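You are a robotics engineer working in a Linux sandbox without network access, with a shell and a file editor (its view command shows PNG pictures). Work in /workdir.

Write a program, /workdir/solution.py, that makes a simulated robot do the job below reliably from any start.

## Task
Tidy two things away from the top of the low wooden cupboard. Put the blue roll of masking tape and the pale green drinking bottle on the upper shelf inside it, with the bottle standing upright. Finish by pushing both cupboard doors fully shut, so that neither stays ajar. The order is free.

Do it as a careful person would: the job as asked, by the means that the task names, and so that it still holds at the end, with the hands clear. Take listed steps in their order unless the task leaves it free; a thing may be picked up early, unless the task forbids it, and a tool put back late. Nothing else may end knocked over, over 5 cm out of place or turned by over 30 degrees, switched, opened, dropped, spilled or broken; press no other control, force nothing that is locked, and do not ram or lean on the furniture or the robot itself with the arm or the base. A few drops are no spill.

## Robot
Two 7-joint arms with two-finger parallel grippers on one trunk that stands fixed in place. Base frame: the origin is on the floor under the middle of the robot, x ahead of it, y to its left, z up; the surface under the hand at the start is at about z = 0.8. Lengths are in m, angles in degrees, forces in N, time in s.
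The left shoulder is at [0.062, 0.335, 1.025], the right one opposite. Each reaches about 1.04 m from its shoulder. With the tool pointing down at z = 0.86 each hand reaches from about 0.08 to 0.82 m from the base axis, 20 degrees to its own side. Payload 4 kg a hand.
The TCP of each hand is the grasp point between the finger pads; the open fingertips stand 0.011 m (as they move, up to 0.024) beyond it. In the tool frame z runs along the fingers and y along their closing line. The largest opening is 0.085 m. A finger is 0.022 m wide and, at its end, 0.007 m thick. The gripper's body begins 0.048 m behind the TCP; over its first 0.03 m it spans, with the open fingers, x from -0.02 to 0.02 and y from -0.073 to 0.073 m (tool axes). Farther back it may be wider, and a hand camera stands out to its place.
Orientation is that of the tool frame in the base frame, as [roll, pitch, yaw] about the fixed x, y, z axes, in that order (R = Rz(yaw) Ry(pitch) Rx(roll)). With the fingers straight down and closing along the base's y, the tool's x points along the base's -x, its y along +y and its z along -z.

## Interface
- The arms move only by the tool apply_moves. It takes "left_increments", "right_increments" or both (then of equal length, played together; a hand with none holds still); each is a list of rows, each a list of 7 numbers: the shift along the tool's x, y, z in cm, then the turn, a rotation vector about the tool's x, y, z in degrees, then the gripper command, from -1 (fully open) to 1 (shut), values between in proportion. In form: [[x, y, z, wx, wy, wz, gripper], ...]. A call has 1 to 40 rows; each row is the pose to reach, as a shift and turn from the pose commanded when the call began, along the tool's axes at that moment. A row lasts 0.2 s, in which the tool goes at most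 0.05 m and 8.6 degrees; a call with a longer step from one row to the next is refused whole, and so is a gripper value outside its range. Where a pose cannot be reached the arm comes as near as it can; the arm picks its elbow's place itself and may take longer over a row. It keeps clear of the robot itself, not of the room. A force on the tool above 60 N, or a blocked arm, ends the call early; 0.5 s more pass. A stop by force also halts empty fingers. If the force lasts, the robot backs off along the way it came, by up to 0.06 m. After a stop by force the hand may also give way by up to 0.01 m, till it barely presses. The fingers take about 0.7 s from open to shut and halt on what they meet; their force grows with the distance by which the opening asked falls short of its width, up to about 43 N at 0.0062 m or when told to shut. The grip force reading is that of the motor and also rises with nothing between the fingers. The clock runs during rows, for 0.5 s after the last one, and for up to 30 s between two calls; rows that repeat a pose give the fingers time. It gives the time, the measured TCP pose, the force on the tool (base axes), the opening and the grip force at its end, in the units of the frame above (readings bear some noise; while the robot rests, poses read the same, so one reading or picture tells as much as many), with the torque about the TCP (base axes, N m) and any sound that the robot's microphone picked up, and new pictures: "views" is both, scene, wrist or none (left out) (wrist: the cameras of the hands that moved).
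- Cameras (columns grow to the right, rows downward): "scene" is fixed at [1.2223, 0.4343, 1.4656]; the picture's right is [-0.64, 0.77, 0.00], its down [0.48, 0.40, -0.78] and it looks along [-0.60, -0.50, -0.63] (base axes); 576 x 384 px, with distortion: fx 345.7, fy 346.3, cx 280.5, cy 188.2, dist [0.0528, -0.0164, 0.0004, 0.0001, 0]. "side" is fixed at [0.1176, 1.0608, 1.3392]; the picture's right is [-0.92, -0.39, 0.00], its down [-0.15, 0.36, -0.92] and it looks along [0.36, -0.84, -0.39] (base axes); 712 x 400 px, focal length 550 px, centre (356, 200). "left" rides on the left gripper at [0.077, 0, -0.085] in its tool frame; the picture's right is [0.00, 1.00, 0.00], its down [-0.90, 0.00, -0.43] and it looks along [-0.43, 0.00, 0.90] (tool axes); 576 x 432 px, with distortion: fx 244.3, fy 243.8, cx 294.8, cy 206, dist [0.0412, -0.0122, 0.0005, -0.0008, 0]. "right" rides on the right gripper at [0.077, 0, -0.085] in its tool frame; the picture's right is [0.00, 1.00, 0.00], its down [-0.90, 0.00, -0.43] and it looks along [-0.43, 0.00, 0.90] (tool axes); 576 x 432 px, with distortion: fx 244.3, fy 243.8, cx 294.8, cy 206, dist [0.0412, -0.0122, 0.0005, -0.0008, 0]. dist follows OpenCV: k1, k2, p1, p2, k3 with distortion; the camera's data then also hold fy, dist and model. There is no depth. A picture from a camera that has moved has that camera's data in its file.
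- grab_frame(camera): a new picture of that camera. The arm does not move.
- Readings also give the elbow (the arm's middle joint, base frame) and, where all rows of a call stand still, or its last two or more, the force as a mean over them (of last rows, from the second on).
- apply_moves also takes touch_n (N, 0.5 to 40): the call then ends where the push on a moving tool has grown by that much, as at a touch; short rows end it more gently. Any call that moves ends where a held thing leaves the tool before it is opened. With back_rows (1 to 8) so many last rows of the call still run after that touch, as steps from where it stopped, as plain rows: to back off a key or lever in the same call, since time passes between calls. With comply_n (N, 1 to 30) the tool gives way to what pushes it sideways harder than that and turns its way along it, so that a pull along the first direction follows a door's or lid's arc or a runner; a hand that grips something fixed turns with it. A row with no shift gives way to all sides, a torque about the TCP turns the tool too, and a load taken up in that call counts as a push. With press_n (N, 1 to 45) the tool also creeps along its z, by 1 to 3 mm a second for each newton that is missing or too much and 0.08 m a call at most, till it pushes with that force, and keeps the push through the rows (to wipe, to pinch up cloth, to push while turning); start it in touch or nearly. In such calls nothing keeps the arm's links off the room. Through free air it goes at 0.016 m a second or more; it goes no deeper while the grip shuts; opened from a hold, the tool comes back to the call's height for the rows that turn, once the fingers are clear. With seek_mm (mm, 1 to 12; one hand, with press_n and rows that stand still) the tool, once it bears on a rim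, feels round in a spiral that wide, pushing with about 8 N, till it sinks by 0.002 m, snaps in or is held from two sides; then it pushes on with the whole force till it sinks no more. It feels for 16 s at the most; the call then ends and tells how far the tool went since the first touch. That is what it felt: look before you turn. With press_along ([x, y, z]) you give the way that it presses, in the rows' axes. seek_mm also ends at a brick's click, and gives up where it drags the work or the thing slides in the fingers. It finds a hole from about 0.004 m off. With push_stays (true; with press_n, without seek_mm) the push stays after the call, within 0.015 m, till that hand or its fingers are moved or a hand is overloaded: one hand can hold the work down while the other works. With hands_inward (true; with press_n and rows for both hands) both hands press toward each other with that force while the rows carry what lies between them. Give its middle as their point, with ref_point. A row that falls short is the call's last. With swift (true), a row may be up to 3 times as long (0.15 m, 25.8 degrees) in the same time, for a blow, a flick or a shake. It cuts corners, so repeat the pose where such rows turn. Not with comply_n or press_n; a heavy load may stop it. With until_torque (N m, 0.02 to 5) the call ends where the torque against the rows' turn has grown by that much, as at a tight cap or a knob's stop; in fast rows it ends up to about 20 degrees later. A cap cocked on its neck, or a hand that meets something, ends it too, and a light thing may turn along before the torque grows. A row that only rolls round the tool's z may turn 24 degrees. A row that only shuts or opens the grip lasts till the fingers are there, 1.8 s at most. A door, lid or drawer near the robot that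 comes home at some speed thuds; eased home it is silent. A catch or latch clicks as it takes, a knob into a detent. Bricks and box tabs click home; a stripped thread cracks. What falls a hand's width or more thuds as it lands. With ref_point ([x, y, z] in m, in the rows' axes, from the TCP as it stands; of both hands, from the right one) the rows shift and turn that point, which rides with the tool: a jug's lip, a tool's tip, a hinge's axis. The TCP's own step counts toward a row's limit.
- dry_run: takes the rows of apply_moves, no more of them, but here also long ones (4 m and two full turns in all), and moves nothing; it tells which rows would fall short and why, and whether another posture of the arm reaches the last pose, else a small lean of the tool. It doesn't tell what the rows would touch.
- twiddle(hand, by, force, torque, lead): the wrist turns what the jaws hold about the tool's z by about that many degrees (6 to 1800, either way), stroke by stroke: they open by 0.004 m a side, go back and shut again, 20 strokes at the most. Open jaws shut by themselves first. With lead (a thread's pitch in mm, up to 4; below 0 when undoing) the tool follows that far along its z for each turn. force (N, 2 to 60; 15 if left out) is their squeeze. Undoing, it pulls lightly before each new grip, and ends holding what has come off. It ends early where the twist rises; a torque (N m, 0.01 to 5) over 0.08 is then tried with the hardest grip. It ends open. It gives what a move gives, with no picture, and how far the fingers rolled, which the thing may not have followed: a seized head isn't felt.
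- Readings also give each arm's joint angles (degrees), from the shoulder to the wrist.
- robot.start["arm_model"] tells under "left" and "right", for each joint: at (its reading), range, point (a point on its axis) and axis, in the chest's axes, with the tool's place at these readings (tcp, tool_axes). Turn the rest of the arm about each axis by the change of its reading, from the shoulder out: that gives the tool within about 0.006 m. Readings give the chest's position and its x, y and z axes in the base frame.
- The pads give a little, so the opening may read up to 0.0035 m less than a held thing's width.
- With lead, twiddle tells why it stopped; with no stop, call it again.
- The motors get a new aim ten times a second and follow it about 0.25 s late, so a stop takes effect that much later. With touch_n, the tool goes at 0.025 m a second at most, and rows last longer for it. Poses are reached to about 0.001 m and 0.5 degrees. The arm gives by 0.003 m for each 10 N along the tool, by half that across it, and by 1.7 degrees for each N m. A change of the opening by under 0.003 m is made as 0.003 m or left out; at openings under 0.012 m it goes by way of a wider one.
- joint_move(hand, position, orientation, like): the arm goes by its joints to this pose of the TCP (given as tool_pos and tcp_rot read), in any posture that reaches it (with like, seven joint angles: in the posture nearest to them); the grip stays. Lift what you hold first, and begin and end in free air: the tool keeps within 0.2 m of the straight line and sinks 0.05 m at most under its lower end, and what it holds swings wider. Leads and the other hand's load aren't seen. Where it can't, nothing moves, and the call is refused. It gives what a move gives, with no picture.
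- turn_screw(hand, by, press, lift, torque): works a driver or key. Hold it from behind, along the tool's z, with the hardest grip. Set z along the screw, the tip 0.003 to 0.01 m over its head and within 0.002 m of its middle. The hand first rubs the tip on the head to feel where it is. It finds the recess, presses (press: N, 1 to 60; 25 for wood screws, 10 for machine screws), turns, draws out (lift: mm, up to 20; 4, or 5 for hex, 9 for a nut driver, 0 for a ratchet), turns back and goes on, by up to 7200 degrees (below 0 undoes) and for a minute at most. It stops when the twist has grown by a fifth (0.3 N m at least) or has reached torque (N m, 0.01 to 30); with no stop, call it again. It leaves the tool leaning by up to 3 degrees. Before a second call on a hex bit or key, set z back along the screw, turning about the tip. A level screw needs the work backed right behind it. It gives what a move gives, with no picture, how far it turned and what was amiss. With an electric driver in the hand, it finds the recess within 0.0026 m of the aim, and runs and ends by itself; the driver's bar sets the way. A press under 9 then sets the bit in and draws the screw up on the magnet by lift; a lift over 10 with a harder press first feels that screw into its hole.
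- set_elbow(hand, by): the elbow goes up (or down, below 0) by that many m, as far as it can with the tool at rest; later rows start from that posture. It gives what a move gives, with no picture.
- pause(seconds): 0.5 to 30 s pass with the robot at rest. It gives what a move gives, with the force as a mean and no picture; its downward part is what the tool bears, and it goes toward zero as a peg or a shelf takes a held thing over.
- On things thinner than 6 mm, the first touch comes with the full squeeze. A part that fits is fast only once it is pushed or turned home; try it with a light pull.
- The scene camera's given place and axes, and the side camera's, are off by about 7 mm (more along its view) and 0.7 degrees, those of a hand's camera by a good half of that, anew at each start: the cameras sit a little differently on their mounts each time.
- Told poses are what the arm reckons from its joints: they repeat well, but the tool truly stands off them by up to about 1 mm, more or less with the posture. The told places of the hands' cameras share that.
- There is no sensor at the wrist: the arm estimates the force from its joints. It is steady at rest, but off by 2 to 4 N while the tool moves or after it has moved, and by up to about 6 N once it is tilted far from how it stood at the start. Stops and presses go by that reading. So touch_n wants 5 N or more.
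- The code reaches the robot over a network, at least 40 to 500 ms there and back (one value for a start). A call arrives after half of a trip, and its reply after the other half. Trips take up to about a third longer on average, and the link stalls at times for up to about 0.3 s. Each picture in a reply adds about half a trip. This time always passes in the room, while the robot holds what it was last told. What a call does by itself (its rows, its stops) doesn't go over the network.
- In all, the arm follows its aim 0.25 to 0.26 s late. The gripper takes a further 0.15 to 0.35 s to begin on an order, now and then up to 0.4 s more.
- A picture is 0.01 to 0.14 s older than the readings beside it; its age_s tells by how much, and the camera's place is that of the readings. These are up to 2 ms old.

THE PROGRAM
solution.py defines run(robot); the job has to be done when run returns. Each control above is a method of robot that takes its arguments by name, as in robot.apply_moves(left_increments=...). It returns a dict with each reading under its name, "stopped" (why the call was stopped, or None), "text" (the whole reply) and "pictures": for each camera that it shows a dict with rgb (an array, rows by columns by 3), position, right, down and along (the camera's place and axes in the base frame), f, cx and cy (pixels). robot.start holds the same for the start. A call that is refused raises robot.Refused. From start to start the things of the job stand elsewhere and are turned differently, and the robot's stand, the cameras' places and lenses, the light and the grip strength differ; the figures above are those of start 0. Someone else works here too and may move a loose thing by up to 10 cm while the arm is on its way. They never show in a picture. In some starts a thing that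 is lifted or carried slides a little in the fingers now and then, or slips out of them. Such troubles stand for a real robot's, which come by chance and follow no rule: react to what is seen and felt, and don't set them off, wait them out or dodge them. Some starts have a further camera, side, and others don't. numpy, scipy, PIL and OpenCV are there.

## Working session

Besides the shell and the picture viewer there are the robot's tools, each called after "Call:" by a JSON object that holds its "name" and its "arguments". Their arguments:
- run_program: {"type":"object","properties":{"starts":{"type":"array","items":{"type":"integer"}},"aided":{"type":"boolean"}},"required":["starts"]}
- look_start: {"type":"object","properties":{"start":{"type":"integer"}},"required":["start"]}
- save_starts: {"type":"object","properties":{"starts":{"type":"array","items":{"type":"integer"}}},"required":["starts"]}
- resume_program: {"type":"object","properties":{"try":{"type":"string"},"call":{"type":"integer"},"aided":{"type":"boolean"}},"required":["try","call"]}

Start 0 reads:
clock: 0.0
left_tool_pos: [0.4546, 0.0683, 1.0399]
left_tcp_rot: [180.0, 0.0, -180.0]
left_ft_force: [0.0, 0.0, 0.0]
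left_torque: [0.0, 0.0, 0.0]
left_opening: 0.0851
left_gripper_force: 0.0
left_joint angles: [21.2, 24.5, -19.1, 77.8, 8.0, 79.0, 139.8]
left_elbow: [0.2228, 0.2728, 1.4082]
right_tool_pos: [0.4217, -0.3437, 1.108]
right_tcp_rot: [-180.0, 0.1, 179.9]
right_ft_force: [0.0, 0.0, 0.0]
right_torque: [0.0, 0.0, 0.0]
right_opening: 0.0851
right_gripper_force: 0.1
right_joint angles: [117.6, -36.4, 76.1, 89.6, 35.6, 98.5, 141.2]
right_elbow: [0.1822, -0.5419, 1.367]
chest position: [-0.0, 0.0001, 1.0247]
chest axes: [[1.0, -0.0002, 0.0], [0.0002, 1.0, 0.0], [0.0, 0.0, 1.0]]
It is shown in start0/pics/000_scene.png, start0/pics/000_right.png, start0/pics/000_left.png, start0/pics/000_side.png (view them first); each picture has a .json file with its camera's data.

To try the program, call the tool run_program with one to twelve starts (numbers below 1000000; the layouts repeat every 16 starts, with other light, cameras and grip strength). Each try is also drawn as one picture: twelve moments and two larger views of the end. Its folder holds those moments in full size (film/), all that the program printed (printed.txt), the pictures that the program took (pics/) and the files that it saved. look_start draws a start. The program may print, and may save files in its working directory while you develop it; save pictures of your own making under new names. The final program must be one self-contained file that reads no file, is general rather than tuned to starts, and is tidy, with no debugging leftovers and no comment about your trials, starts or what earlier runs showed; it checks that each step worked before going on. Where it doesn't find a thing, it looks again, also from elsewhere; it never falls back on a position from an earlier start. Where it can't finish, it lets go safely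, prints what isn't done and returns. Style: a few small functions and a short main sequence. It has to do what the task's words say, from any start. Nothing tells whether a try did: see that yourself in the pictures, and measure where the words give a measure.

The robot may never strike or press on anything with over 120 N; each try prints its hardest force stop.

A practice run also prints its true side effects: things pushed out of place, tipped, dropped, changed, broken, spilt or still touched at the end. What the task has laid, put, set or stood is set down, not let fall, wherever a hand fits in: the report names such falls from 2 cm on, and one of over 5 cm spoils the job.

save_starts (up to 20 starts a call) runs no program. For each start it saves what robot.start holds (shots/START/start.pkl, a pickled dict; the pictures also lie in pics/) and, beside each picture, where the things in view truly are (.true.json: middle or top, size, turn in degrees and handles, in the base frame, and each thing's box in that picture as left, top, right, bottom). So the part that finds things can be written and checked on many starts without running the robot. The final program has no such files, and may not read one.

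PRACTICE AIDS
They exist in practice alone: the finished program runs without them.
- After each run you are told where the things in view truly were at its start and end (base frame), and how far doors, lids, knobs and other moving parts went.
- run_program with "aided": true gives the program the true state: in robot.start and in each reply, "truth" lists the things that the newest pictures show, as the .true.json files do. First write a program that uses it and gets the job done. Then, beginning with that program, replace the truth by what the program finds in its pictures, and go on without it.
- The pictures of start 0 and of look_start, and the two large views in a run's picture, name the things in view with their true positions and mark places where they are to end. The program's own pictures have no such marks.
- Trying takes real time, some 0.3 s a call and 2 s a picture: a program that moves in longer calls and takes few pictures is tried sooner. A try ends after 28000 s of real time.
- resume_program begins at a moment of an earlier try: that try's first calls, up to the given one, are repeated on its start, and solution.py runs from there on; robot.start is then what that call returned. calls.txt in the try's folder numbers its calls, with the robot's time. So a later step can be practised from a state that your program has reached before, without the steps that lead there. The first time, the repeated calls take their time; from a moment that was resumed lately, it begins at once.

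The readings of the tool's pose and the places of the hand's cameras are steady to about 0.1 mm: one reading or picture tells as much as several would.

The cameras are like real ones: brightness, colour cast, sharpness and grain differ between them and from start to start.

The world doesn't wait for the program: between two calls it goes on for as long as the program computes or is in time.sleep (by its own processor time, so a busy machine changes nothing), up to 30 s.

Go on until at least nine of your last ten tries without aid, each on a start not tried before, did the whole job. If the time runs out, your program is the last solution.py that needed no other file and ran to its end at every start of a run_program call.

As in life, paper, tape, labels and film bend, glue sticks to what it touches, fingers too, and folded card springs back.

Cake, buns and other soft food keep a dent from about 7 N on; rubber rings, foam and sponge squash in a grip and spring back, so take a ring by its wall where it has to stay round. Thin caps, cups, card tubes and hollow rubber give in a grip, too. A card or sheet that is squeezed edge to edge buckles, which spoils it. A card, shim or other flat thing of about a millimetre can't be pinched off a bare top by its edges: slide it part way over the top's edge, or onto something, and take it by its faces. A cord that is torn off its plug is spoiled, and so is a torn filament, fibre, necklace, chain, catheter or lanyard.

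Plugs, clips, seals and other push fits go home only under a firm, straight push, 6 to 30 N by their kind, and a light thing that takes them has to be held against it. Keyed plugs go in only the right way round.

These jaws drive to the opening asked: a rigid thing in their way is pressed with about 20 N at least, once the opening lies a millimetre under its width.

```bash
cd /workdir; ls -laR . | head -50; cat start0/pics/*.json; nproc; free -g; python3 -c "import cv2, scipy, numpy; print(cv2.__version__, scipy.__version__, numpy.__version__)"
```

```text
.:
total 16
drwxr-xr-x  4 agent agent 4096 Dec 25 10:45 .
drwxr-xr-x 22 root  root  4096 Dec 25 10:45 ..
drwxr-xr-x  2 agent agent 4096 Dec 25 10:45 pics
drwxr-xr-x  3 agent agent 4096 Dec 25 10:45 start0

./pics:
total 8
drwxr-xr-x 2 agent agent 4096 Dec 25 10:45 .
drwxr-xr-x 4 agent agent 4096 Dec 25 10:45 ..

./start0:
total 12
drwxr-xr-x 3 agent agent 4096 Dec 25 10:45 .
drwxr-xr-x 4 agent agent 4096 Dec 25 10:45 ..
drwxr-xr-x 2 agent agent 4096 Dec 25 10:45 pics

./start0/pics:
total 1304
drwxr-xr-x 2 agent agent   4096 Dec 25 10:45 .
drwxr-xr-x 3 agent agent   4096 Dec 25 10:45 ..
-rw-r--r-- 1 agent agent    273 Jan  1  1970 000_left.json
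-rw-r--r-- 1 agent agent 355997 Jan  1  1970 000_left.png
-rw-r--r-- 1 agent agent    275 Jan  1  1970 000_right.json
-rw-r--r-- 1 agent agent 310213 Jan  1  1970 000_right.png
-rw-r--r-- 1 agent agent    276 Jan  1  1970 000_scene.json
-rw-r--r-- 1 agent agent 292872 Jan  1  1970 000_scene.png
-rw-r--r-- 1 agent agent    195 Jan  1  1970 000_side.json
-rw-r--r-- 1 agent agent 346698 Jan  1  1970 000_side.png
{"position": [0.3775, 0.0683, 1.124], "right": [0.0002, 1.0, 0.0003], "down": [0.9023, -0.0003, 0.4311], "along": [0.4311, 0.0002, -0.9023], "f": 244.3, "cx": 294.8, "cy": 206.0, "fy": 243.8, "dist": [0.0412, -0.0122, 0.0005, -0.0008, 0], "model": "radial", "age_s": 0.053}{"position": [0.344, -0.3433, 1.1929], "right": [0.0015, 1.0, 0.0004], "down": [0.9015, -0.0015, 0.4328], "along": [0.4328, -0.0003, -0.9014], "f": 244.3, "cx": 294.8, "cy": 206.0, "fy": 243.8, "dist": [0.0412, -0.0122, 0.0005, -0.0008, 0], "model": "radial", "age_s": 0.039}{"position": [1.2223, 0.4343, 1.4656], "right": [-0.6434, 0.7655, 0.0], "down": [0.4814, 0.4046, -0.7775], "along": [-0.5952, -0.5002, -0.6289], "f": 345.7, "cx": 280.5, "cy": 188.2, "fy": 346.3, "dist": [0.0528, -0.0164, 0.0004, 0.0001, 0], "model": "radial", "age_s": 0.021}{"position": [0.1176, 1.0608, 1.3392], "right": [-0.9195, -0.393, 0.0], "down": [-0.155, 0.3626, -0.919], "along": [0.3611, -0.845, -0.3944], "f": 549.5, "cx": 356.0, "cy": 200.0, "age_s": 0.037}2
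               total        used        free      shared  buff/cache   available
Mem:               3           0           3           0           0           3
Swap:              0           0           0
4.12.0 1.16.1 2.3.5
```

View /workdir/start0/pics/000_scene.png

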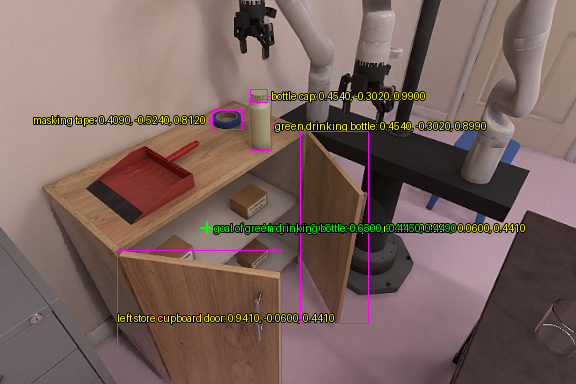

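View /workdir/start0/pics/000_side.png

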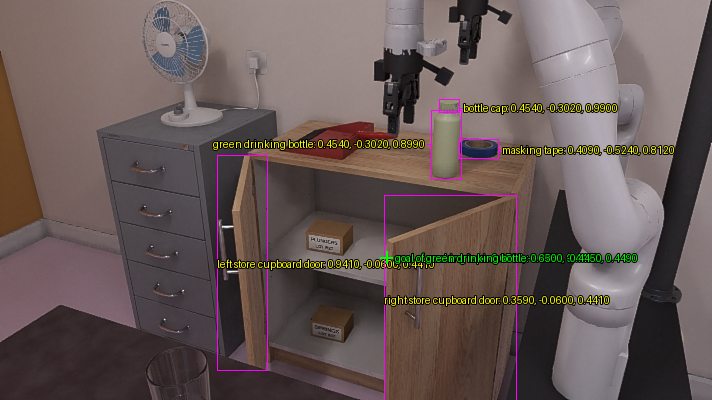

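View /workdir/start0/pics/000_left.png

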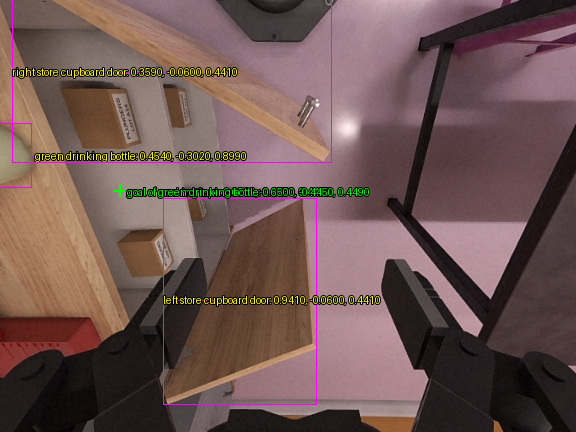

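View /workdir/start0/pics/000_right.png

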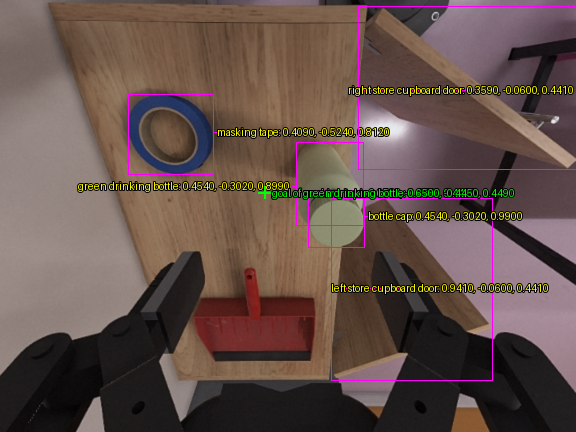

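Call:
{"name": "save_starts", "arguments": {"starts": [0,1,2,3,4,5,6,7,8,9,10,11,12,13,14,15]}}

```text
shots/0: start.pkl, pics/000_scene.true.json, pics/000_right.true.json, pics/000_left.true.json, pics/000_side.true.json
shots/1: start.pkl, pics/000_scene.true.json, pics/000_right.true.json, pics/000_left.true.json, pics/000_side.true.json
shots/2: start.pkl, pics/000_scene.true.json, pics/000_right.true.json, pics/000_left.true.json, pics/000_side.true.json
shots/3: start.pkl, pics/000_scene.true.json, pics/000_right.true.json, pics/000_left.true.json, pics/000_side.true.json
shots/4: start.pkl, pics/000_scene.true.json, pics/000_right.true.json, pics/000_left.true.json, pics/000_side.true.json
shots/5: start.pkl, pics/000_scene.true.json, pics/000_right.true.json, pics/000_left.true.json, pics/000_side.true.json
shots/6: start.pkl, pics/000_scene.true.json, pics/000_right.true.json, pics/000_left.true.json, pics/000_side.true.json
shots/7: start.pkl, pics/000_scene.true.json, pics/000_right.true.json, pics/000_left.true.json, pics/000_side.true.json
shots/8: start.pkl, pics/000_scene.true.json, pics/000_right.true.json, pics/000_left.true.json, pics/000_side.true.json
shots/9: start.pkl, pics/000_scene.true.json, pics/000_right.true.json, pics/000_left.true.json, pics/000_side.true.json
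shots/10: start.pkl, pics/000_scene.true.json, pics/000_right.true.json, pics/000_left.true.json, pics/000_side.true.json
shots/11: start.pkl, pics/000_scene.true.json, pics/000_right.true.json, pics/000_left.true.json, pics/000_side.true.json
shots/12: start.pkl, pics/000_scene.true.json, pics/000_right.true.json, pics/000_left.true.json, pics/000_side.true.json
shots/13: start.pkl, pics/000_scene.true.json, pics/000_right.true.json, pics/000_left.true.json, pics/000_side.true.json
shots/14: start.pkl, pics/000_scene.true.json, pics/000_right.true.json, pics/000_left.true.json, pics/000_side.true.json
shots/15: start.pkl, pics/000_scene.true.json, pics/000_right.true.json, pics/000_left.true.json, pics/000_side.true.json
```

```bash
cd /workdir; ls shots/0 shots/0/pics; cat shots/0/pics/000_scene.true.json; echo; cat shots/0/pics/000_right.true.json; echo; python3 -c "
import pickle
s=pickle.load(open('shots/0/start.pkl','rb'))
for k,v in s.items():
    if k=='pictures':
        for c,p in v.items(): print(c,{a:(b if a!='rgb' else b.shape) for a,b in p.items()})
    else: print(k,':',v)
"
```

```text
shots/0:
pics
start.pkl

shots/0/pics:
000_left.json
000_left.png
000_left.true.json
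000_right.json
000_right.png
000_right.true.json
000_scene.json
000_scene.png
000_scene.true.json
000_side.json
000_side.png
000_side.true.json
{"time_s": 0.0, "things": [{"name": "masking tape", "centre": [0.409, -0.524, 0.812], "size": [0.112, 0.112, 0.025], "yaw": 128.0, "tilt": 0, "foot_top_z": [0.8, 0.825], "box": [212, 110, 242, 129]}, {"name": "top store cupboard shelf", "top": [0.65, -0.445, 0.449], "size": [0.756, 0.364], "yaw": 180.0}, {"name": "green drinking bottle", "centre": [0.454, -0.302, 0.899], "size": [0.07, 0.07, 0.198], "yaw": 149.0, "tilt": 0, "foot_top_z": [0.8, 0.998], "box": [249, 99, 271, 150]}, {"name": "left store cupboard door", "centre": [0.941, -0.06, 0.441], "handles": [[0.905, 0.096, 0.67]], "moves": "turns", "axis": [0.0, 0.0, -1.0], "pivot": [1.048, -0.228, 0.44], "now": 60.0, "shut_open": [0.0, 108.0], "box": [117, 250, 281, 387]}, {"name": "right store cupboard door", "centre": [0.359, -0.06, 0.441], "handles": [[0.395, 0.096, 0.67]], "moves": "turns", "axis": [0.0, 0.0, 1.0], "pivot": [0.251, -0.228, 0.44], "now": 60.0, "shut_open": [0.0, 108.0], "box": [300, 131, 368, 323]}, {"name": "bottle cap", "centre": [0.454, -0.302, 0.99], "size": [0.05, 0.05, 0.022], "yaw": 149.0, "tilt": 0, "foot_top_z": [0.979, 1.001], "box": [250, 89, 267, 102]}]}
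{"time_s": 0.0, "things": [{"name": "masking tape", "centre": [0.409, -0.524, 0.812], "size": [0.112, 0.112, 0.025], "yaw": 128.0, "tilt": 0, "foot_top_z": [0.8, 0.825], "box": [128, 94, 213, 174]}, {"name": "top store cupboard shelf", "top": [0.65, -0.445, 0.449], "size": [0.756, 0.364], "yaw": 180.0}, {"name": "green drinking bottle", "centre": [0.454, -0.302, 0.899], "size": [0.07, 0.07, 0.198], "yaw": 149.0, "tilt": 0, "foot_top_z": [0.8, 0.998], "box": [296, 142, 363, 225]}, {"name": "left store cupboard door", "centre": [0.941, -0.06, 0.441], "handles": [[0.905, 0.096, 0.67]], "moves": "turns", "axis": [0.0, 0.0, -1.0], "pivot": [1.048, -0.228, 0.44], "now": 60.0, "shut_open": [0.0, 108.0], "box": [331, 198, 492, 380]}, {"name": "right store cupboard door", "centre": [0.359, -0.06, 0.441], "handles": [[0.395, 0.096, 0.67]], "moves": "turns", "axis": [0.0, 0.0, 1.0], "pivot": [0.251, -0.228, 0.44], "now": 60.0, "shut_open": [0.0, 108.0], "box": [358, 6, 577, 169]}, {"name": "bottle cap", "centre": [0.454, -0.302, 0.99], "size": [0.05, 0.05, 0.022], "yaw": 149.0, "tilt": 0, "foot_top_z": [0.979, 1.001], "box": [308, 190, 364, 247]}]}
stopped : None
text : clock: 0.0
left_tool_pos: [0.4546, 0.0683, 1.0399]
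left_tcp_rot: [180.0, 0.0, -180.0]
left_ft_force: [0.0, 0.0, 0.0]
left_torque: [0.0, 0.0, 0.0]
left_opening: 0.0851
left_gripper_force: 0.0
left_joint angles: [21.2, 24.5, -19.1, 77.8, 8.0, 79.0, 139.8]
left_elbow: [0.2228, 0.2728, 1.4082]
right_tool_pos: [0.4217, -0.3437, 1.108]
right_tcp_rot: [-180.0, 0.1, 179.9]
right_ft_force: [0.0, 0.0, 0.0]
right_torque: [0.0, 0.0, 0.0]
right_opening: 0.0851
right_gripper_force: 0.1
right_joint angles: [117.6, -36.4, 76.1, 89.6, 35.6, 98.5, 141.2]
right_elbow: [0.1822, -0.5419, 1.367]
chest position: [-0.0, 0.0001, 1.0247]
chest axes: [[1.0, -0.0002, 0.0], [0.0002, 1.0, 0.0], [0.0, 0.0, 1.0]]
clock : 0.0
left_tool_pos : [0.4546, 0.0683, 1.0399]
left_tcp_rot : [180.0, 0.0, -180.0]
left_ft_force : [0.0, 0.0, 0.0]
left_torque : [0.0, 0.0, 0.0]
left_opening : 0.0851
left_gripper_force : 0.0
left_joint angles : [21.2, 24.5, -19.1, 77.8, 8.0, 79.0, 139.8]
left_elbow : [0.2228, 0.2728, 1.4082]
right_tool_pos : [0.4217, -0.3437, 1.108]
right_tcp_rot : [-180.0, 0.1, 179.9]
right_ft_force : [0.0, 0.0, 0.0]
right_torque : [0.0, 0.0, 0.0]
right_opening : 0.0851
right_gripper_force : 0.1
right_joint angles : [117.6, -36.4, 76.1, 89.6, 35.6, 98.5, 141.2]
right_elbow : [0.1822, -0.5419, 1.367]
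chest position : [-0.0, 0.0001, 1.0247]
chest axes : [[1.0, -0.0002, 0.0], [0.0002, 1.0, 0.0], [0.0, 0.0, 1.0]]
scene {'position': array([1.2223, 0.4343, 1.4656]), 'right': array([-0.6434,  0.7655,  0.    ]), 'down': array([ 0.4814,  0.4046, -0.7775]), 'along': array([-0.5952, -0.5002, -0.6289]), 'f': 345.7, 'cx': 280.5, 'cy': 188.2, 'fy': 346.3, 'dist': array([ 0.0528, -0.0164,  0.0004,  0.0001,  0.    ]), 'model': 'radial', 'age_s': 0.021, 'rgb': (384, 576, 3)}
right {'position': array([ 0.344 , -0.3433,  1.1929]), 'right': array([1.5e-03, 1.0e+00, 4.0e-04]), 'down': array([ 0.9015, -0.0015,  0.4328]), 'along': array([ 4.328e-01, -3.000e-04, -9.014e-01]), 'f': 244.3, 'cx': 294.8, 'cy': 206.0, 'fy': 243.8, 'dist': array([ 0.0412, -0.0122,  0.0005, -0.0008,  0.    ]), 'model': 'radial', 'age_s': 0.039, 'rgb': (432, 576, 3)}
left {'position': array([0.3775, 0.0683, 1.124 ]), 'right': array([2.e-04, 1.e+00, 3.e-04]), 'down': array([ 9.023e-01, -3.000e-04,  4.311e-01]), 'along': array([ 4.311e-01,  2.000e-04, -9.023e-01]), 'f': 244.3, 'cx': 294.8, 'cy': 206.0, 'fy': 243.8, 'dist': array([ 0.0412, -0.0122,  0.0005, -0.0008,  0.    ]), 'model': 'radial', 'age_s': 0.053, 'rgb': (432, 576, 3)}
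side {'position': array([0.1176, 1.0608, 1.3392]), 'right': array([-0.9195, -0.393 ,  0.    ]), 'down': array([-0.155 ,  0.3626, -0.919 ]), 'along': array([ 0.3611, -0.845 , -0.3944]), 'f': 549.5, 'cx': 356.0, 'cy': 200.0, 'age_s': 0.037, 'rgb': (400, 712, 3)}
arm_model : {'left': {'at': [21.18, 24.55, -19.15, 77.78, 7.98, 78.98, 139.76], 'range': [[-175.0, 175.0], [-126.0, 126.0], [-175.0, 175.0], [2.0, 145.0], [-175.0, 175.0], [-117.0, 117.0], [-175.0, 175.0]], 'point': [[0.06, 0.33, -0.1284], [0.0619, 0.335, 0.0], [0.1457, 0.3094, 0.1914], [0.2233, 0.2729, 0.3836], [0.3755, 0.1358, 0.3446], [0.4548, 0.0684, 0.3244], [0.4546, 0.0683, 0.1569]], 'axis': [[0.0, 0.0, -1.0], [0.3613, 0.9324, 0.0], [0.3874, -0.1501, 0.9096], [0.6196, 0.773, -0.1363], [0.7492, -0.6342, -0.1911], [0.646, 0.7633, -0.0001], [-0.0001, 0.0, -1.0]], 'slides': [False, False, False, False, False, False, False], 'tcp': [0.4546, 0.0683, 0.0149], 'tool_axes': [[-1.0, 0.0001, 0.0001], [0.0001, 1.0, 0.0], [-0.0001, 0.0, -1.0]]}, 'right': {'at': [117.63, -36.36, 76.07, 89.6, 35.65, 98.46, 141.21], 'range': [[-175.0, 175.0], [-126.0, 126.0], [-175.0, 175.0], [2.0, 145.0], [-175.0, 175.0], [-117.0, 117.0], [-175.0, 175.0]], 'point': [[0.06, -0.33, -0.1284], [0.0648, -0.3275, 0.0], [0.1283, -0.4351, 0.1694], [0.1824, -0.5419, 0.3425], [0.3397, -0.4093, 0.3771], [0.4213, -0.3437, 0.3928], [0.4215, -0.3436, 0.2254]], 'axis': [[0.0, 0.0, 1.0], [-0.886, -0.4638, 0.0], [-0.2749, 0.5252, -0.8053], [-0.5757, 0.5809, 0.5754], [-0.7719, -0.6181, -0.1483], [-0.6249, 0.7807, -0.0012], [-0.0017, 0.0001, 1.0]], 'slides': [False, False, False, False, False, False, False], 'tcp': [0.4217, -0.3436, 0.0833], 'tool_axes': [[-1.0, 0.002, -0.0017], [0.002, 1.0, -0.0001], [0.0017, -0.0001, -1.0]]}}
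```

```bash
cd /workdir; python3 -c "
import pickle,json,glob
for i in range(16):
    s=pickle.load(open(f'shots/{i}/start.pkl','rb'))
    th={}
    for f in glob.glob(f'shots/{i}/pics/*.true.json'):
        for t in json.load(open(f))['things']: th[t['name']]=t
    print('==',i,s['left_tool_pos'],s['right_tool_pos'],s['left_tcp_rot'],s['right_tcp_rot'],s['chest position'],list(s['pictures']), s['pictures']['scene']['position'], s['pictures']['side']['position'] if 'side' in s['pictures'] else None)
    for n,t in sorted(th.items()):
        print('   ',n,{k:v for k,v in t.items() if k not in('name','box','moves','axis','tilt')})
"
python3 -c "
from PIL import Image
for cam in ['scene','side','left','right']:
    ims=[Image.open(f'/workdir/shots/{i}/pics/000_{cam}.png') for i in range(16)]
    w,h=ims[0].size
    for part in range(2):
        M=Image.new('RGB',(w*3,h*3))
        for k,im in enumerate(ims[part*8:part*8+8]): M.paste(im,((k%3)*w,(k//3)*h))
        M.save(f'/workdir/pics/m_{cam}_{part}.png')
"
```

```text
== 0 [0.4546, 0.0683, 1.0399] [0.4217, -0.3437, 1.108] [180.0, 0.0, -180.0] [-180.0, 0.1, 179.9] [-0.0, 0.0001, 1.0247] ['scene', 'right', 'left', 'side'] [1.2223 0.4343 1.4656] [0.1176 1.0608 1.3392]
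    bottle cap {'centre': [0.454, -0.302, 0.99], 'size': [0.05, 0.05, 0.022], 'yaw': 149.0, 'foot_top_z': [0.979, 1.001]}
    green drinking bottle {'centre': [0.454, -0.302, 0.899], 'size': [0.07, 0.07, 0.198], 'yaw': 149.0, 'foot_top_z': [0.8, 0.998]}
    left store cupboard door {'centre': [0.941, -0.06, 0.441], 'handles': [[0.905, 0.096, 0.67]], 'pivot': [1.048, -0.228, 0.44], 'now': 60.0, 'shut_open': [0.0, 108.0]}
    masking tape {'centre': [0.409, -0.524, 0.812], 'size': [0.112, 0.112, 0.025], 'yaw': 128.0, 'foot_top_z': [0.8, 0.825]}
    right store cupboard door {'centre': [0.359, -0.06, 0.441], 'handles': [[0.395, 0.096, 0.67]], 'pivot': [0.251, -0.228, 0.44], 'now': 60.0, 'shut_open': [0.0, 108.0]}
    top store cupboard shelf {'top': [0.65, -0.445, 0.449], 'size': [0.756, 0.364], 'yaw': 180.0}
== 1 [0.3951, 0.3737, 1.0996] [0.3881, -0.4507, 1.1467] [180.0, 0.1, -179.9] [180.0, 0.0, 179.9] [-0.0001, -0.0001, 1.0247] ['scene', 'right', 'left', 'side'] [0.6215 1.1754 1.4415] [-0.1782  1.4433  1.2198]
    green drinking bottle {'centre': [0.877, 0.271, 0.899], 'size': [0.07, 0.07, 0.198], 'yaw': 43.0, 'foot_top_z': [0.8, 0.998]}
    left store cupboard door {'centre': [0.814, 0.588, 0.441], 'handles': [[0.678, 0.673, 0.67]], 'pivot': [1.008, 0.545, 0.44], 'now': 60.0, 'shut_open': [0.0, 108.0]}
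    masking tape {'centre': [0.684, 0.08, 0.812], 'size': [0.112, 0.112, 0.025], 'yaw': 11.0, 'foot_top_z': [0.8, 0.825]}
    right store cupboard door {'centre': [0.402, 0.176, 0.441], 'handles': [[0.317, 0.312, 0.67]], 'pivot': [0.445, -0.019, 0.44], 'now': 60.0, 'shut_open': [0.0, 108.0]}
    top store cupboard shelf {'top': [0.88, 0.11, 0.449], 'size': [0.756, 0.364], 'yaw': -135.0}
== 2 [0.5432, 0.0111, 1.0855] [0.4604, -0.4606, 1.1196] [180.0, 0.0, 180.0] [-180.0, 0.1, -180.0] [0.0, 0.0001, 1.025] ['scene', 'right', 'left', 'side'] [1.4587 0.2533 1.3825] [0.295  0.7829 1.0605]
    bottle cap {'centre': [0.601, -0.479, 0.99], 'size': [0.05, 0.05, 0.022], 'yaw': 15.0, 'foot_top_z': [0.979, 1.001]}
    green drinking bottle {'centre': [0.601, -0.479, 0.899], 'size': [0.07, 0.07, 0.198], 'yaw': 15.0, 'foot_top_z': [0.8, 0.998]}
    left store cupboard door {'centre': [0.991, -0.11, 0.441], 'handles': [[0.955, 0.046, 0.67]], 'pivot': [1.098, -0.278, 0.44], 'now': 60.0, 'shut_open': [0.0, 108.0]}
    masking tape {'centre': [0.427, -0.429, 0.812], 'size': [0.112, 0.112, 0.025], 'yaw': -154.0, 'foot_top_z': [0.8, 0.825]}
    right store cupboard door {'centre': [0.409, -0.11, 0.441], 'handles': [[0.445, 0.046, 0.67]], 'pivot': [0.301, -0.278, 0.44], 'now': 60.0, 'shut_open': [0.0, 108.0]}
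    top store cupboard shelf {'top': [0.7, -0.495, 0.449], 'size': [0.756, 0.364], 'yaw': 180.0}
== 3 [0.3472, 0.506, 1.1268] [0.3726, 0.0529, 1.0099] [-180.0, -0.2, 179.9] [-180.0, 0.0, 180.0] [-0.0001, 0.0003, 1.0248] ['scene', 'right', 'left', 'side'] [0.5197 1.3163 1.3344] [-0.2511  1.426   1.2685]
    bottle cap {'centre': [0.606, 0.149, 0.99], 'size': [0.05, 0.05, 0.022], 'yaw': 87.0, 'foot_top_z': [0.979, 1.001]}
    green drinking bottle {'centre': [0.606, 0.149, 0.899], 'size': [0.07, 0.07, 0.198], 'yaw': 87.0, 'foot_top_z': [0.8, 0.998]}
    left store cupboard door {'centre': [0.778, 0.694, 0.441], 'handles': [[0.643, 0.779, 0.67]], 'pivot': [0.973, 0.651, 0.44], 'now': 60.0, 'shut_open': [0.0, 108.0]}
    masking tape {'centre': [0.706, -0.096, 0.812], 'size': [0.112, 0.112, 0.025], 'yaw': 50.0, 'foot_top_z': [0.8, 0.825]}
    right store cupboard door {'centre': [0.367, 0.282, 0.441], 'handles': [[0.282, 0.418, 0.67]], 'pivot': [0.41, 0.087, 0.44], 'now': 60.0, 'shut_open': [0.0, 108.0]}
    top store cupboard shelf {'top': [0.845, 0.216, 0.449], 'size': [0.756, 0.364], 'yaw': -135.0}
== 4 [0.4016, 0.4817, 1.1109] [0.3908, -0.4441, 1.1892] [179.9, 0.0, -180.0] [-180.0, 0.0, 180.0] [-0.0, -0.0001, 1.0249] ['scene', 'right', 'left', 'side'] [0.3389 1.497  2.2714] [-0.3429  0.9633  1.0989]
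    green drinking bottle {'centre': [0.933, 0.089, 0.899], 'size': [0.07, 0.07, 0.198], 'yaw': 40.0, 'foot_top_z': [0.8, 0.998]}
    left store cupboard door {'centre': [0.778, 0.624, 0.441], 'handles': [[0.643, 0.708, 0.67]], 'pivot': [0.973, 0.581, 0.44], 'now': 60.0, 'shut_open': [0.0, 108.0]}
    masking tape {'centre': [0.617, -0.01, 0.812], 'size': [0.112, 0.112, 0.025], 'yaw': 53.0, 'foot_top_z': [0.8, 0.825]}
    right store cupboard door {'centre': [0.367, 0.211, 0.441], 'handles': [[0.282, 0.347, 0.67]], 'pivot': [0.41, 0.017, 0.44], 'now': 60.0, 'shut_open': [0.0, 108.0]}
    top store cupboard shelf {'top': [0.845, 0.145, 0.449], 'size': [0.756, 0.364], 'yaw': -135.0}
== 5 [0.5429, 0.0153, 1.0936] [0.4239, -0.4238, 1.0738] [180.0, 0.0, 180.0] [-180.0, 0.1, -180.0] [0.0001, 0.0001, 1.0249] ['scene', 'right', 'left', 'side'] [1.8224 0.673  1.8822] [0.8647 1.4693 1.4631]
    bottle cap {'centre': [0.496, -0.403, 0.99], 'size': [0.05, 0.05, 0.022], 'yaw': 78.0, 'foot_top_z': [0.979, 1.001]}
    green drinking bottle {'centre': [0.496, -0.403, 0.899], 'size': [0.07, 0.07, 0.198], 'yaw': 78.0, 'foot_top_z': [0.8, 0.998]}
    left store cupboard door {'centre': [0.941, -0.06, 0.441], 'handles': [[0.905, 0.096, 0.67]], 'pivot': [1.048, -0.228, 0.44], 'now': 60.0, 'shut_open': [0.0, 108.0]}
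    masking tape {'centre': [0.494, -0.579, 0.812], 'size': [0.112, 0.112, 0.025], 'yaw': -59.0, 'foot_top_z': [0.8, 0.825]}
    right store cupboard door {'centre': [0.359, -0.06, 0.441], 'handles': [[0.395, 0.096, 0.67]], 'pivot': [0.251, -0.228, 0.44], 'now': 60.0, 'shut_open': [0.0, 108.0]}
    top store cupboard shelf {'top': [0.65, -0.445, 0.449], 'size': [0.756, 0.364], 'yaw': 180.0}
== 6 [0.455, 0.0676, 1.1231] [0.4841, -0.3739, 1.0976] [-180.0, 0.0, -179.9] [180.0, 0.1, -179.9] [-0.0, -0.0002, 1.0249] ['scene', 'right', 'left', 'side'] [1.3936 0.5253 1.7959] [1.0473 0.768  1.1178]
    bottle cap {'centre': [0.516, -0.436, 0.99], 'size': [0.05, 0.05, 0.022], 'yaw': -140.0, 'foot_top_z': [0.979, 1.001]}
    green drinking bottle {'centre': [0.516, -0.436, 0.899], 'size': [0.07, 0.07, 0.198], 'yaw': -140.0, 'foot_top_z': [0.8, 0.998]}
    left store cupboard door {'centre': [0.941, -0.06, 0.441], 'handles': [[0.905, 0.096, 0.67]], 'pivot': [1.048, -0.228, 0.44], 'now': 60.0, 'shut_open': [0.0, 108.0]}
    masking tape {'centre': [0.364, -0.475, 0.812], 'size': [0.112, 0.112, 0.025], 'yaw': -25.0, 'foot_top_z': [0.8, 0.825]}
    right store cupboard door {'centre': [0.359, -0.06, 0.441], 'handles': [[0.395, 0.096, 0.67]], 'pivot': [0.251, -0.228, 0.44], 'now': 60.0, 'shut_open': [0.0, 108.0]}
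    top store cupboard shelf {'top': [0.65, -0.445, 0.449], 'size': [0.756, 0.364], 'yaw': 180.0}
== 7 [0.4291, 0.5389, 1.0708] [0.3897, -0.4474, 1.1325] [180.0, 0.0, -179.9] [180.0, 0.0, -180.0] [-0.0, -0.0, 1.0247] ['scene', 'right', 'left', 'side'] [0.8029 1.1914 1.4058] [-0.1997  1.4385  1.3023]
    green drinking bottle {'centre': [0.491, 0.025, 0.899], 'size': [0.07, 0.07, 0.198], 'yaw': 23.0, 'foot_top_z': [0.8, 0.998]}
    left store cupboard door {'centre': [0.778, 0.624, 0.441], 'handles': [[0.643, 0.708, 0.67]], 'pivot': [0.973, 0.581, 0.44], 'now': 60.0, 'shut_open': [0.0, 108.0]}
    masking tape {'centre': [0.746, -0.156, 0.812], 'size': [0.112, 0.112, 0.025], 'yaw': 38.0, 'foot_top_z': [0.8, 0.825]}
    right store cupboard door {'centre': [0.367, 0.211, 0.441], 'handles': [[0.282, 0.347, 0.67]], 'pivot': [0.41, 0.017, 0.44], 'now': 60.0, 'shut_open': [0.0, 108.0]}
    top store cupboard shelf {'top': [0.845, 0.145, 0.449], 'size': [0.756, 0.364], 'yaw': -135.0}
== 8 [0.472, 0.4129, 1.0528] [0.3762, 0.0076, 1.0996] [-180.0, 0.0, -180.0] [-180.0, 0.0, -180.0] [-0.0001, -0.0001, 1.0246] ['scene', 'right', 'left', 'side'] [0.8684 1.1937 1.374 ] [-0.0922  1.0741  1.0724]
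    bottle cap {'centre': [0.562, -0.09, 0.99], 'size': [0.05, 0.05, 0.022], 'yaw': -68.0, 'foot_top_z': [0.979, 1.001]}
    green drinking bottle {'centre': [0.562, -0.09, 0.899], 'size': [0.07, 0.07, 0.198], 'yaw': -68.0, 'foot_top_z': [0.8, 0.998]}
    left store cupboard door {'centre': [0.814, 0.588, 0.441], 'handles': [[0.678, 0.673, 0.67]], 'pivot': [1.008, 0.545, 0.44], 'now': 60.0, 'shut_open': [0.0, 108.0]}
    masking tape {'centre': [0.809, -0.079, 0.812], 'size': [0.112, 0.112, 0.025], 'yaw': 163.0, 'foot_top_z': [0.8, 0.825]}
    right store cupboard door {'centre': [0.402, 0.176, 0.441], 'handles': [[0.317, 0.312, 0.67]], 'pivot': [0.445, -0.019, 0.44], 'now': 60.0, 'shut_open': [0.0, 108.0]}
    top store cupboard shelf {'top': [0.88, 0.11, 0.449], 'size': [0.756, 0.364], 'yaw': -135.0}
== 9 [0.4265, 0.4892, 1.0609] [0.3708, 0.0615, 1.075] [179.9, 0.1, -179.9] [179.9, 0.0, -180.0] [0.0, 0.0002, 1.0246] ['scene', 'right', 'left', 'side'] [-0.3349  0.9809  1.714 ] [-0.2032  1.4586  1.2577]
    bottle cap {'centre': [0.627, 0.218, 0.99], 'size': [0.05, 0.05, 0.022], 'yaw': -48.0, 'foot_top_z': [0.979, 1.001]}
    green drinking bottle {'centre': [0.626, 0.218, 0.899], 'size': [0.07, 0.07, 0.198], 'yaw': -48.0, 'foot_top_z': [0.8, 0.998]}
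    left store cupboard door {'centre': [0.779, 0.694, 0.441], 'handles': [[0.643, 0.779, 0.67]], 'pivot': [0.973, 0.651, 0.44], 'now': 60.0, 'shut_open': [0.0, 108.0]}
    masking tape {'centre': [0.692, -0.061, 0.812], 'size': [0.112, 0.112, 0.025], 'yaw': -83.0, 'foot_top_z': [0.8, 0.825]}
    right store cupboard door {'centre': [0.367, 0.282, 0.441], 'handles': [[0.282, 0.417, 0.67]], 'pivot': [0.41, 0.087, 0.44], 'now': 60.0, 'shut_open': [0.0, 108.0]}
    top store cupboard shelf {'top': [0.845, 0.216, 0.449], 'size': [0.756, 0.364], 'yaw': -135.0}
== 10 [0.4192, 0.5435, 1.122] [0.392, -0.4398, 1.179] [180.0, 0.0, -180.0] [-179.9, 0.0, -179.7] [-0.0001, 0.0002, 1.0251] ['scene', 'right', 'left', 'side'] [-0.1109  1.8758  1.5601] [0.5769 1.3095 1.2741]
    green drinking bottle {'centre': [0.624, 0.161, 0.899], 'size': [0.07, 0.07, 0.198], 'yaw': 121.0, 'foot_top_z': [0.8, 0.998]}
    left store cupboard door {'centre': [0.778, 0.624, 0.441], 'handles': [[0.643, 0.708, 0.67]], 'pivot': [0.973, 0.581, 0.44], 'now': 60.0, 'shut_open': [0.0, 108.0]}
    masking tape {'centre': [0.779, -0.068, 0.812], 'size': [0.112, 0.112, 0.025], 'yaw': -24.0, 'foot_top_z': [0.8, 0.825]}
    right store cupboard door {'centre': [0.367, 0.211, 0.441], 'handles': [[0.282, 0.347, 0.67]], 'pivot': [0.41, 0.017, 0.44], 'now': 60.0, 'shut_open': [0.0, 108.0]}
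    top store cupboard shelf {'top': [0.845, 0.145, 0.449], 'size': [0.756, 0.364], 'yaw': -135.0}
== 11 [0.438, 0.4483, 1.0442] [0.3945, -0.432, 1.11] [-179.9, 0.0, -179.7] [180.0, 0.0, -180.0] [0.0001, -0.0002, 1.0248] ['scene', 'right', 'left', 'side'] [0.3525 1.4846 1.6805] [-0.8135  1.4452  1.4381]
    bottle cap {'centre': [0.66, 0.191, 0.99], 'size': [0.05, 0.05, 0.022], 'yaw': 46.0, 'foot_top_z': [0.979, 1.001]}
    green drinking bottle {'centre': [0.66, 0.191, 0.899], 'size': [0.07, 0.07, 0.198], 'yaw': 46.0, 'foot_top_z': [0.8, 0.998]}
    left store cupboard door {'centre': [0.814, 0.659, 0.441], 'handles': [[0.678, 0.744, 0.67]], 'pivot': [1.008, 0.616, 0.44], 'now': 60.0, 'shut_open': [0.0, 108.0]}
    masking tape {'centre': [0.879, 0.027, 0.812], 'size': [0.112, 0.112, 0.025], 'yaw': -38.0, 'foot_top_z': [0.8, 0.825]}
    right store cupboard door {'centre': [0.402, 0.247, 0.441], 'handles': [[0.317, 0.382, 0.67]], 'pivot': [0.445, 0.052, 0.44], 'now': 60.0, 'shut_open': [0.0, 108.0]}
    top store cupboard shelf {'top': [0.88, 0.181, 0.449], 'size': [0.756, 0.364], 'yaw': -135.0}
== 12 [0.3851, 0.4576, 1.1244] [0.376, 0.0133, 1.1013] [-180.0, 0.0, 180.0] [-179.9, 0.1, -179.9] [0.0, 0.0, 1.025] ['scene', 'right', 'left', 'side'] [0.841  1.4822 1.6182] [-0.2731  0.9253  1.0744]
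    bottle cap {'centre': [0.649, 0.058, 0.99], 'size': [0.05, 0.05, 0.022], 'yaw': 115.0, 'foot_top_z': [0.979, 1.001]}
    green drinking bottle {'centre': [0.649, 0.058, 0.899], 'size': [0.07, 0.07, 0.198], 'yaw': 115.0, 'foot_top_z': [0.8, 0.998]}
    left store cupboard door {'centre': [0.779, 0.623, 0.441], 'handles': [[0.643, 0.708, 0.67]], 'pivot': [0.973, 0.58, 0.44], 'now': 60.0, 'shut_open': [0.0, 108.0]}
    masking tape {'centre': [0.584, -0.072, 0.812], 'size': [0.112, 0.112, 0.025], 'yaw': 38.0, 'foot_top_z': [0.8, 0.825]}
    right store cupboard door {'centre': [0.367, 0.211, 0.441], 'handles': [[0.282, 0.347, 0.67]], 'pivot': [0.41, 0.017, 0.44], 'now': 60.0, 'shut_open': [0.0, 108.0]}
    top store cupboard shelf {'top': [0.845, 0.145, 0.449], 'size': [0.756, 0.364], 'yaw': -135.0}
== 13 [0.4517, 0.085, 1.0897] [0.4508, -0.302, 1.0455] [180.0, 0.0, 180.0] [-179.9, 0.1, 180.0] [-0.0, 0.0001, 1.025] ['scene', 'right', 'left', 'side'] [1.4537 0.5924 1.6723] [0.9312 1.4972 1.4017]
    bottle cap {'centre': [0.539, -0.282, 0.99], 'size': [0.05, 0.05, 0.022], 'yaw': 94.0, 'foot_top_z': [0.979, 1.001]}
    green drinking bottle {'centre': [0.539, -0.282, 0.899], 'size': [0.07, 0.07, 0.198], 'yaw': 94.0, 'foot_top_z': [0.8, 0.998]}
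    left store cupboard door {'centre': [0.941, -0.06, 0.441], 'handles': [[0.905, 0.096, 0.67]], 'pivot': [1.048, -0.228, 0.44], 'now': 60.0, 'shut_open': [0.0, 108.0]}
    masking tape {'centre': [0.618, -0.485, 0.812], 'size': [0.112, 0.112, 0.025], 'yaw': 155.0, 'foot_top_z': [0.8, 0.825]}
    right store cupboard door {'centre': [0.359, -0.06, 0.441], 'handles': [[0.395, 0.096, 0.67]], 'pivot': [0.251, -0.228, 0.44], 'now': 60.0, 'shut_open': [0.0, 108.0]}
    top store cupboard shelf {'top': [0.65, -0.445, 0.449], 'size': [0.756, 0.364], 'yaw': 180.0}
== 14 [0.3745, 0.0385, 1.0471] [0.4566, -0.4449, 1.1204] [-180.0, 0.0, 179.9] [-179.9, -0.1, -179.9] [-0.0001, -0.0, 1.0247] ['scene', 'right', 'left', 'side'] [1.2557 0.5055 1.4024] [0.5223 0.8684 1.1642]
    bottle cap {'centre': [0.345, -0.392, 0.99], 'size': [0.05, 0.05, 0.022], 'yaw': 125.0, 'foot_top_z': [0.979, 1.001]}
    dustpan {'centre': [0.734, -0.42, 0.832], 'size': [0.343, 0.245, 0.064], 'yaw': 0.0, 'foot_top_z': [0.8, 0.864], 'handles': [[0.615, -0.42, 0.849]]}
    green drinking bottle {'centre': [0.345, -0.392, 0.899], 'size': [0.07, 0.07, 0.198], 'yaw': 125.0, 'foot_top_z': [0.8, 0.998]}
    left store cupboard door {'centre': [0.991, -0.06, 0.441], 'handles': [[0.955, 0.096, 0.67]], 'pivot': [1.098, -0.228, 0.44], 'now': 60.0, 'shut_open': [0.0, 108.0]}
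    masking tape {'centre': [0.397, -0.567, 0.812], 'size': [0.112, 0.112, 0.025], 'yaw': 25.0, 'foot_top_z': [0.8, 0.825]}
    right store cupboard door {'centre': [0.409, -0.06, 0.441], 'handles': [[0.445, 0.096, 0.67]], 'pivot': [0.301, -0.228, 0.44], 'now': 60.0, 'shut_open': [0.0, 108.0]}
    top store cupboard shelf {'top': [0.7, -0.445, 0.449], 'size': [0.756, 0.364], 'yaw': 180.0}
== 15 [0.5415, 0.0452, 1.1055] [0.4393, -0.4474, 1.1392] [180.0, 0.0, -180.0] [-179.9, 0.0, -180.0] [-0.0, 0.0, 1.0248] ['scene', 'right', 'left', 'side'] [1.5542 0.576  1.5883] [0.8022 1.1788 1.2526]
    bottle cap {'centre': [0.447, -0.309, 0.99], 'size': [0.05, 0.05, 0.022], 'yaw': 65.0, 'foot_top_z': [0.979, 1.001]}
    green drinking bottle {'centre': [0.447, -0.309, 0.899], 'size': [0.07, 0.07, 0.198], 'yaw': 65.0, 'foot_top_z': [0.8, 0.998]}
    left store cupboard door {'centre': [0.941, -0.06, 0.441], 'handles': [[0.905, 0.096, 0.67]], 'pivot': [1.048, -0.228, 0.44], 'now': 60.0, 'shut_open': [0.0, 108.0]}
    masking tape {'centre': [0.358, -0.48, 0.812], 'size': [0.112, 0.112, 0.025], 'yaw': 160.0, 'foot_top_z': [0.8, 0.825]}
    right store cupboard door {'centre': [0.359, -0.06, 0.441], 'handles': [[0.395, 0.096, 0.67]], 'pivot': [0.251, -0.228, 0.44], 'now': 60.0, 'shut_open': [0.0, 108.0]}
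    top store cupboard shelf {'top': [0.65, -0.445, 0.449], 'size': [0.756, 0.364], 'yaw': 180.0}
```

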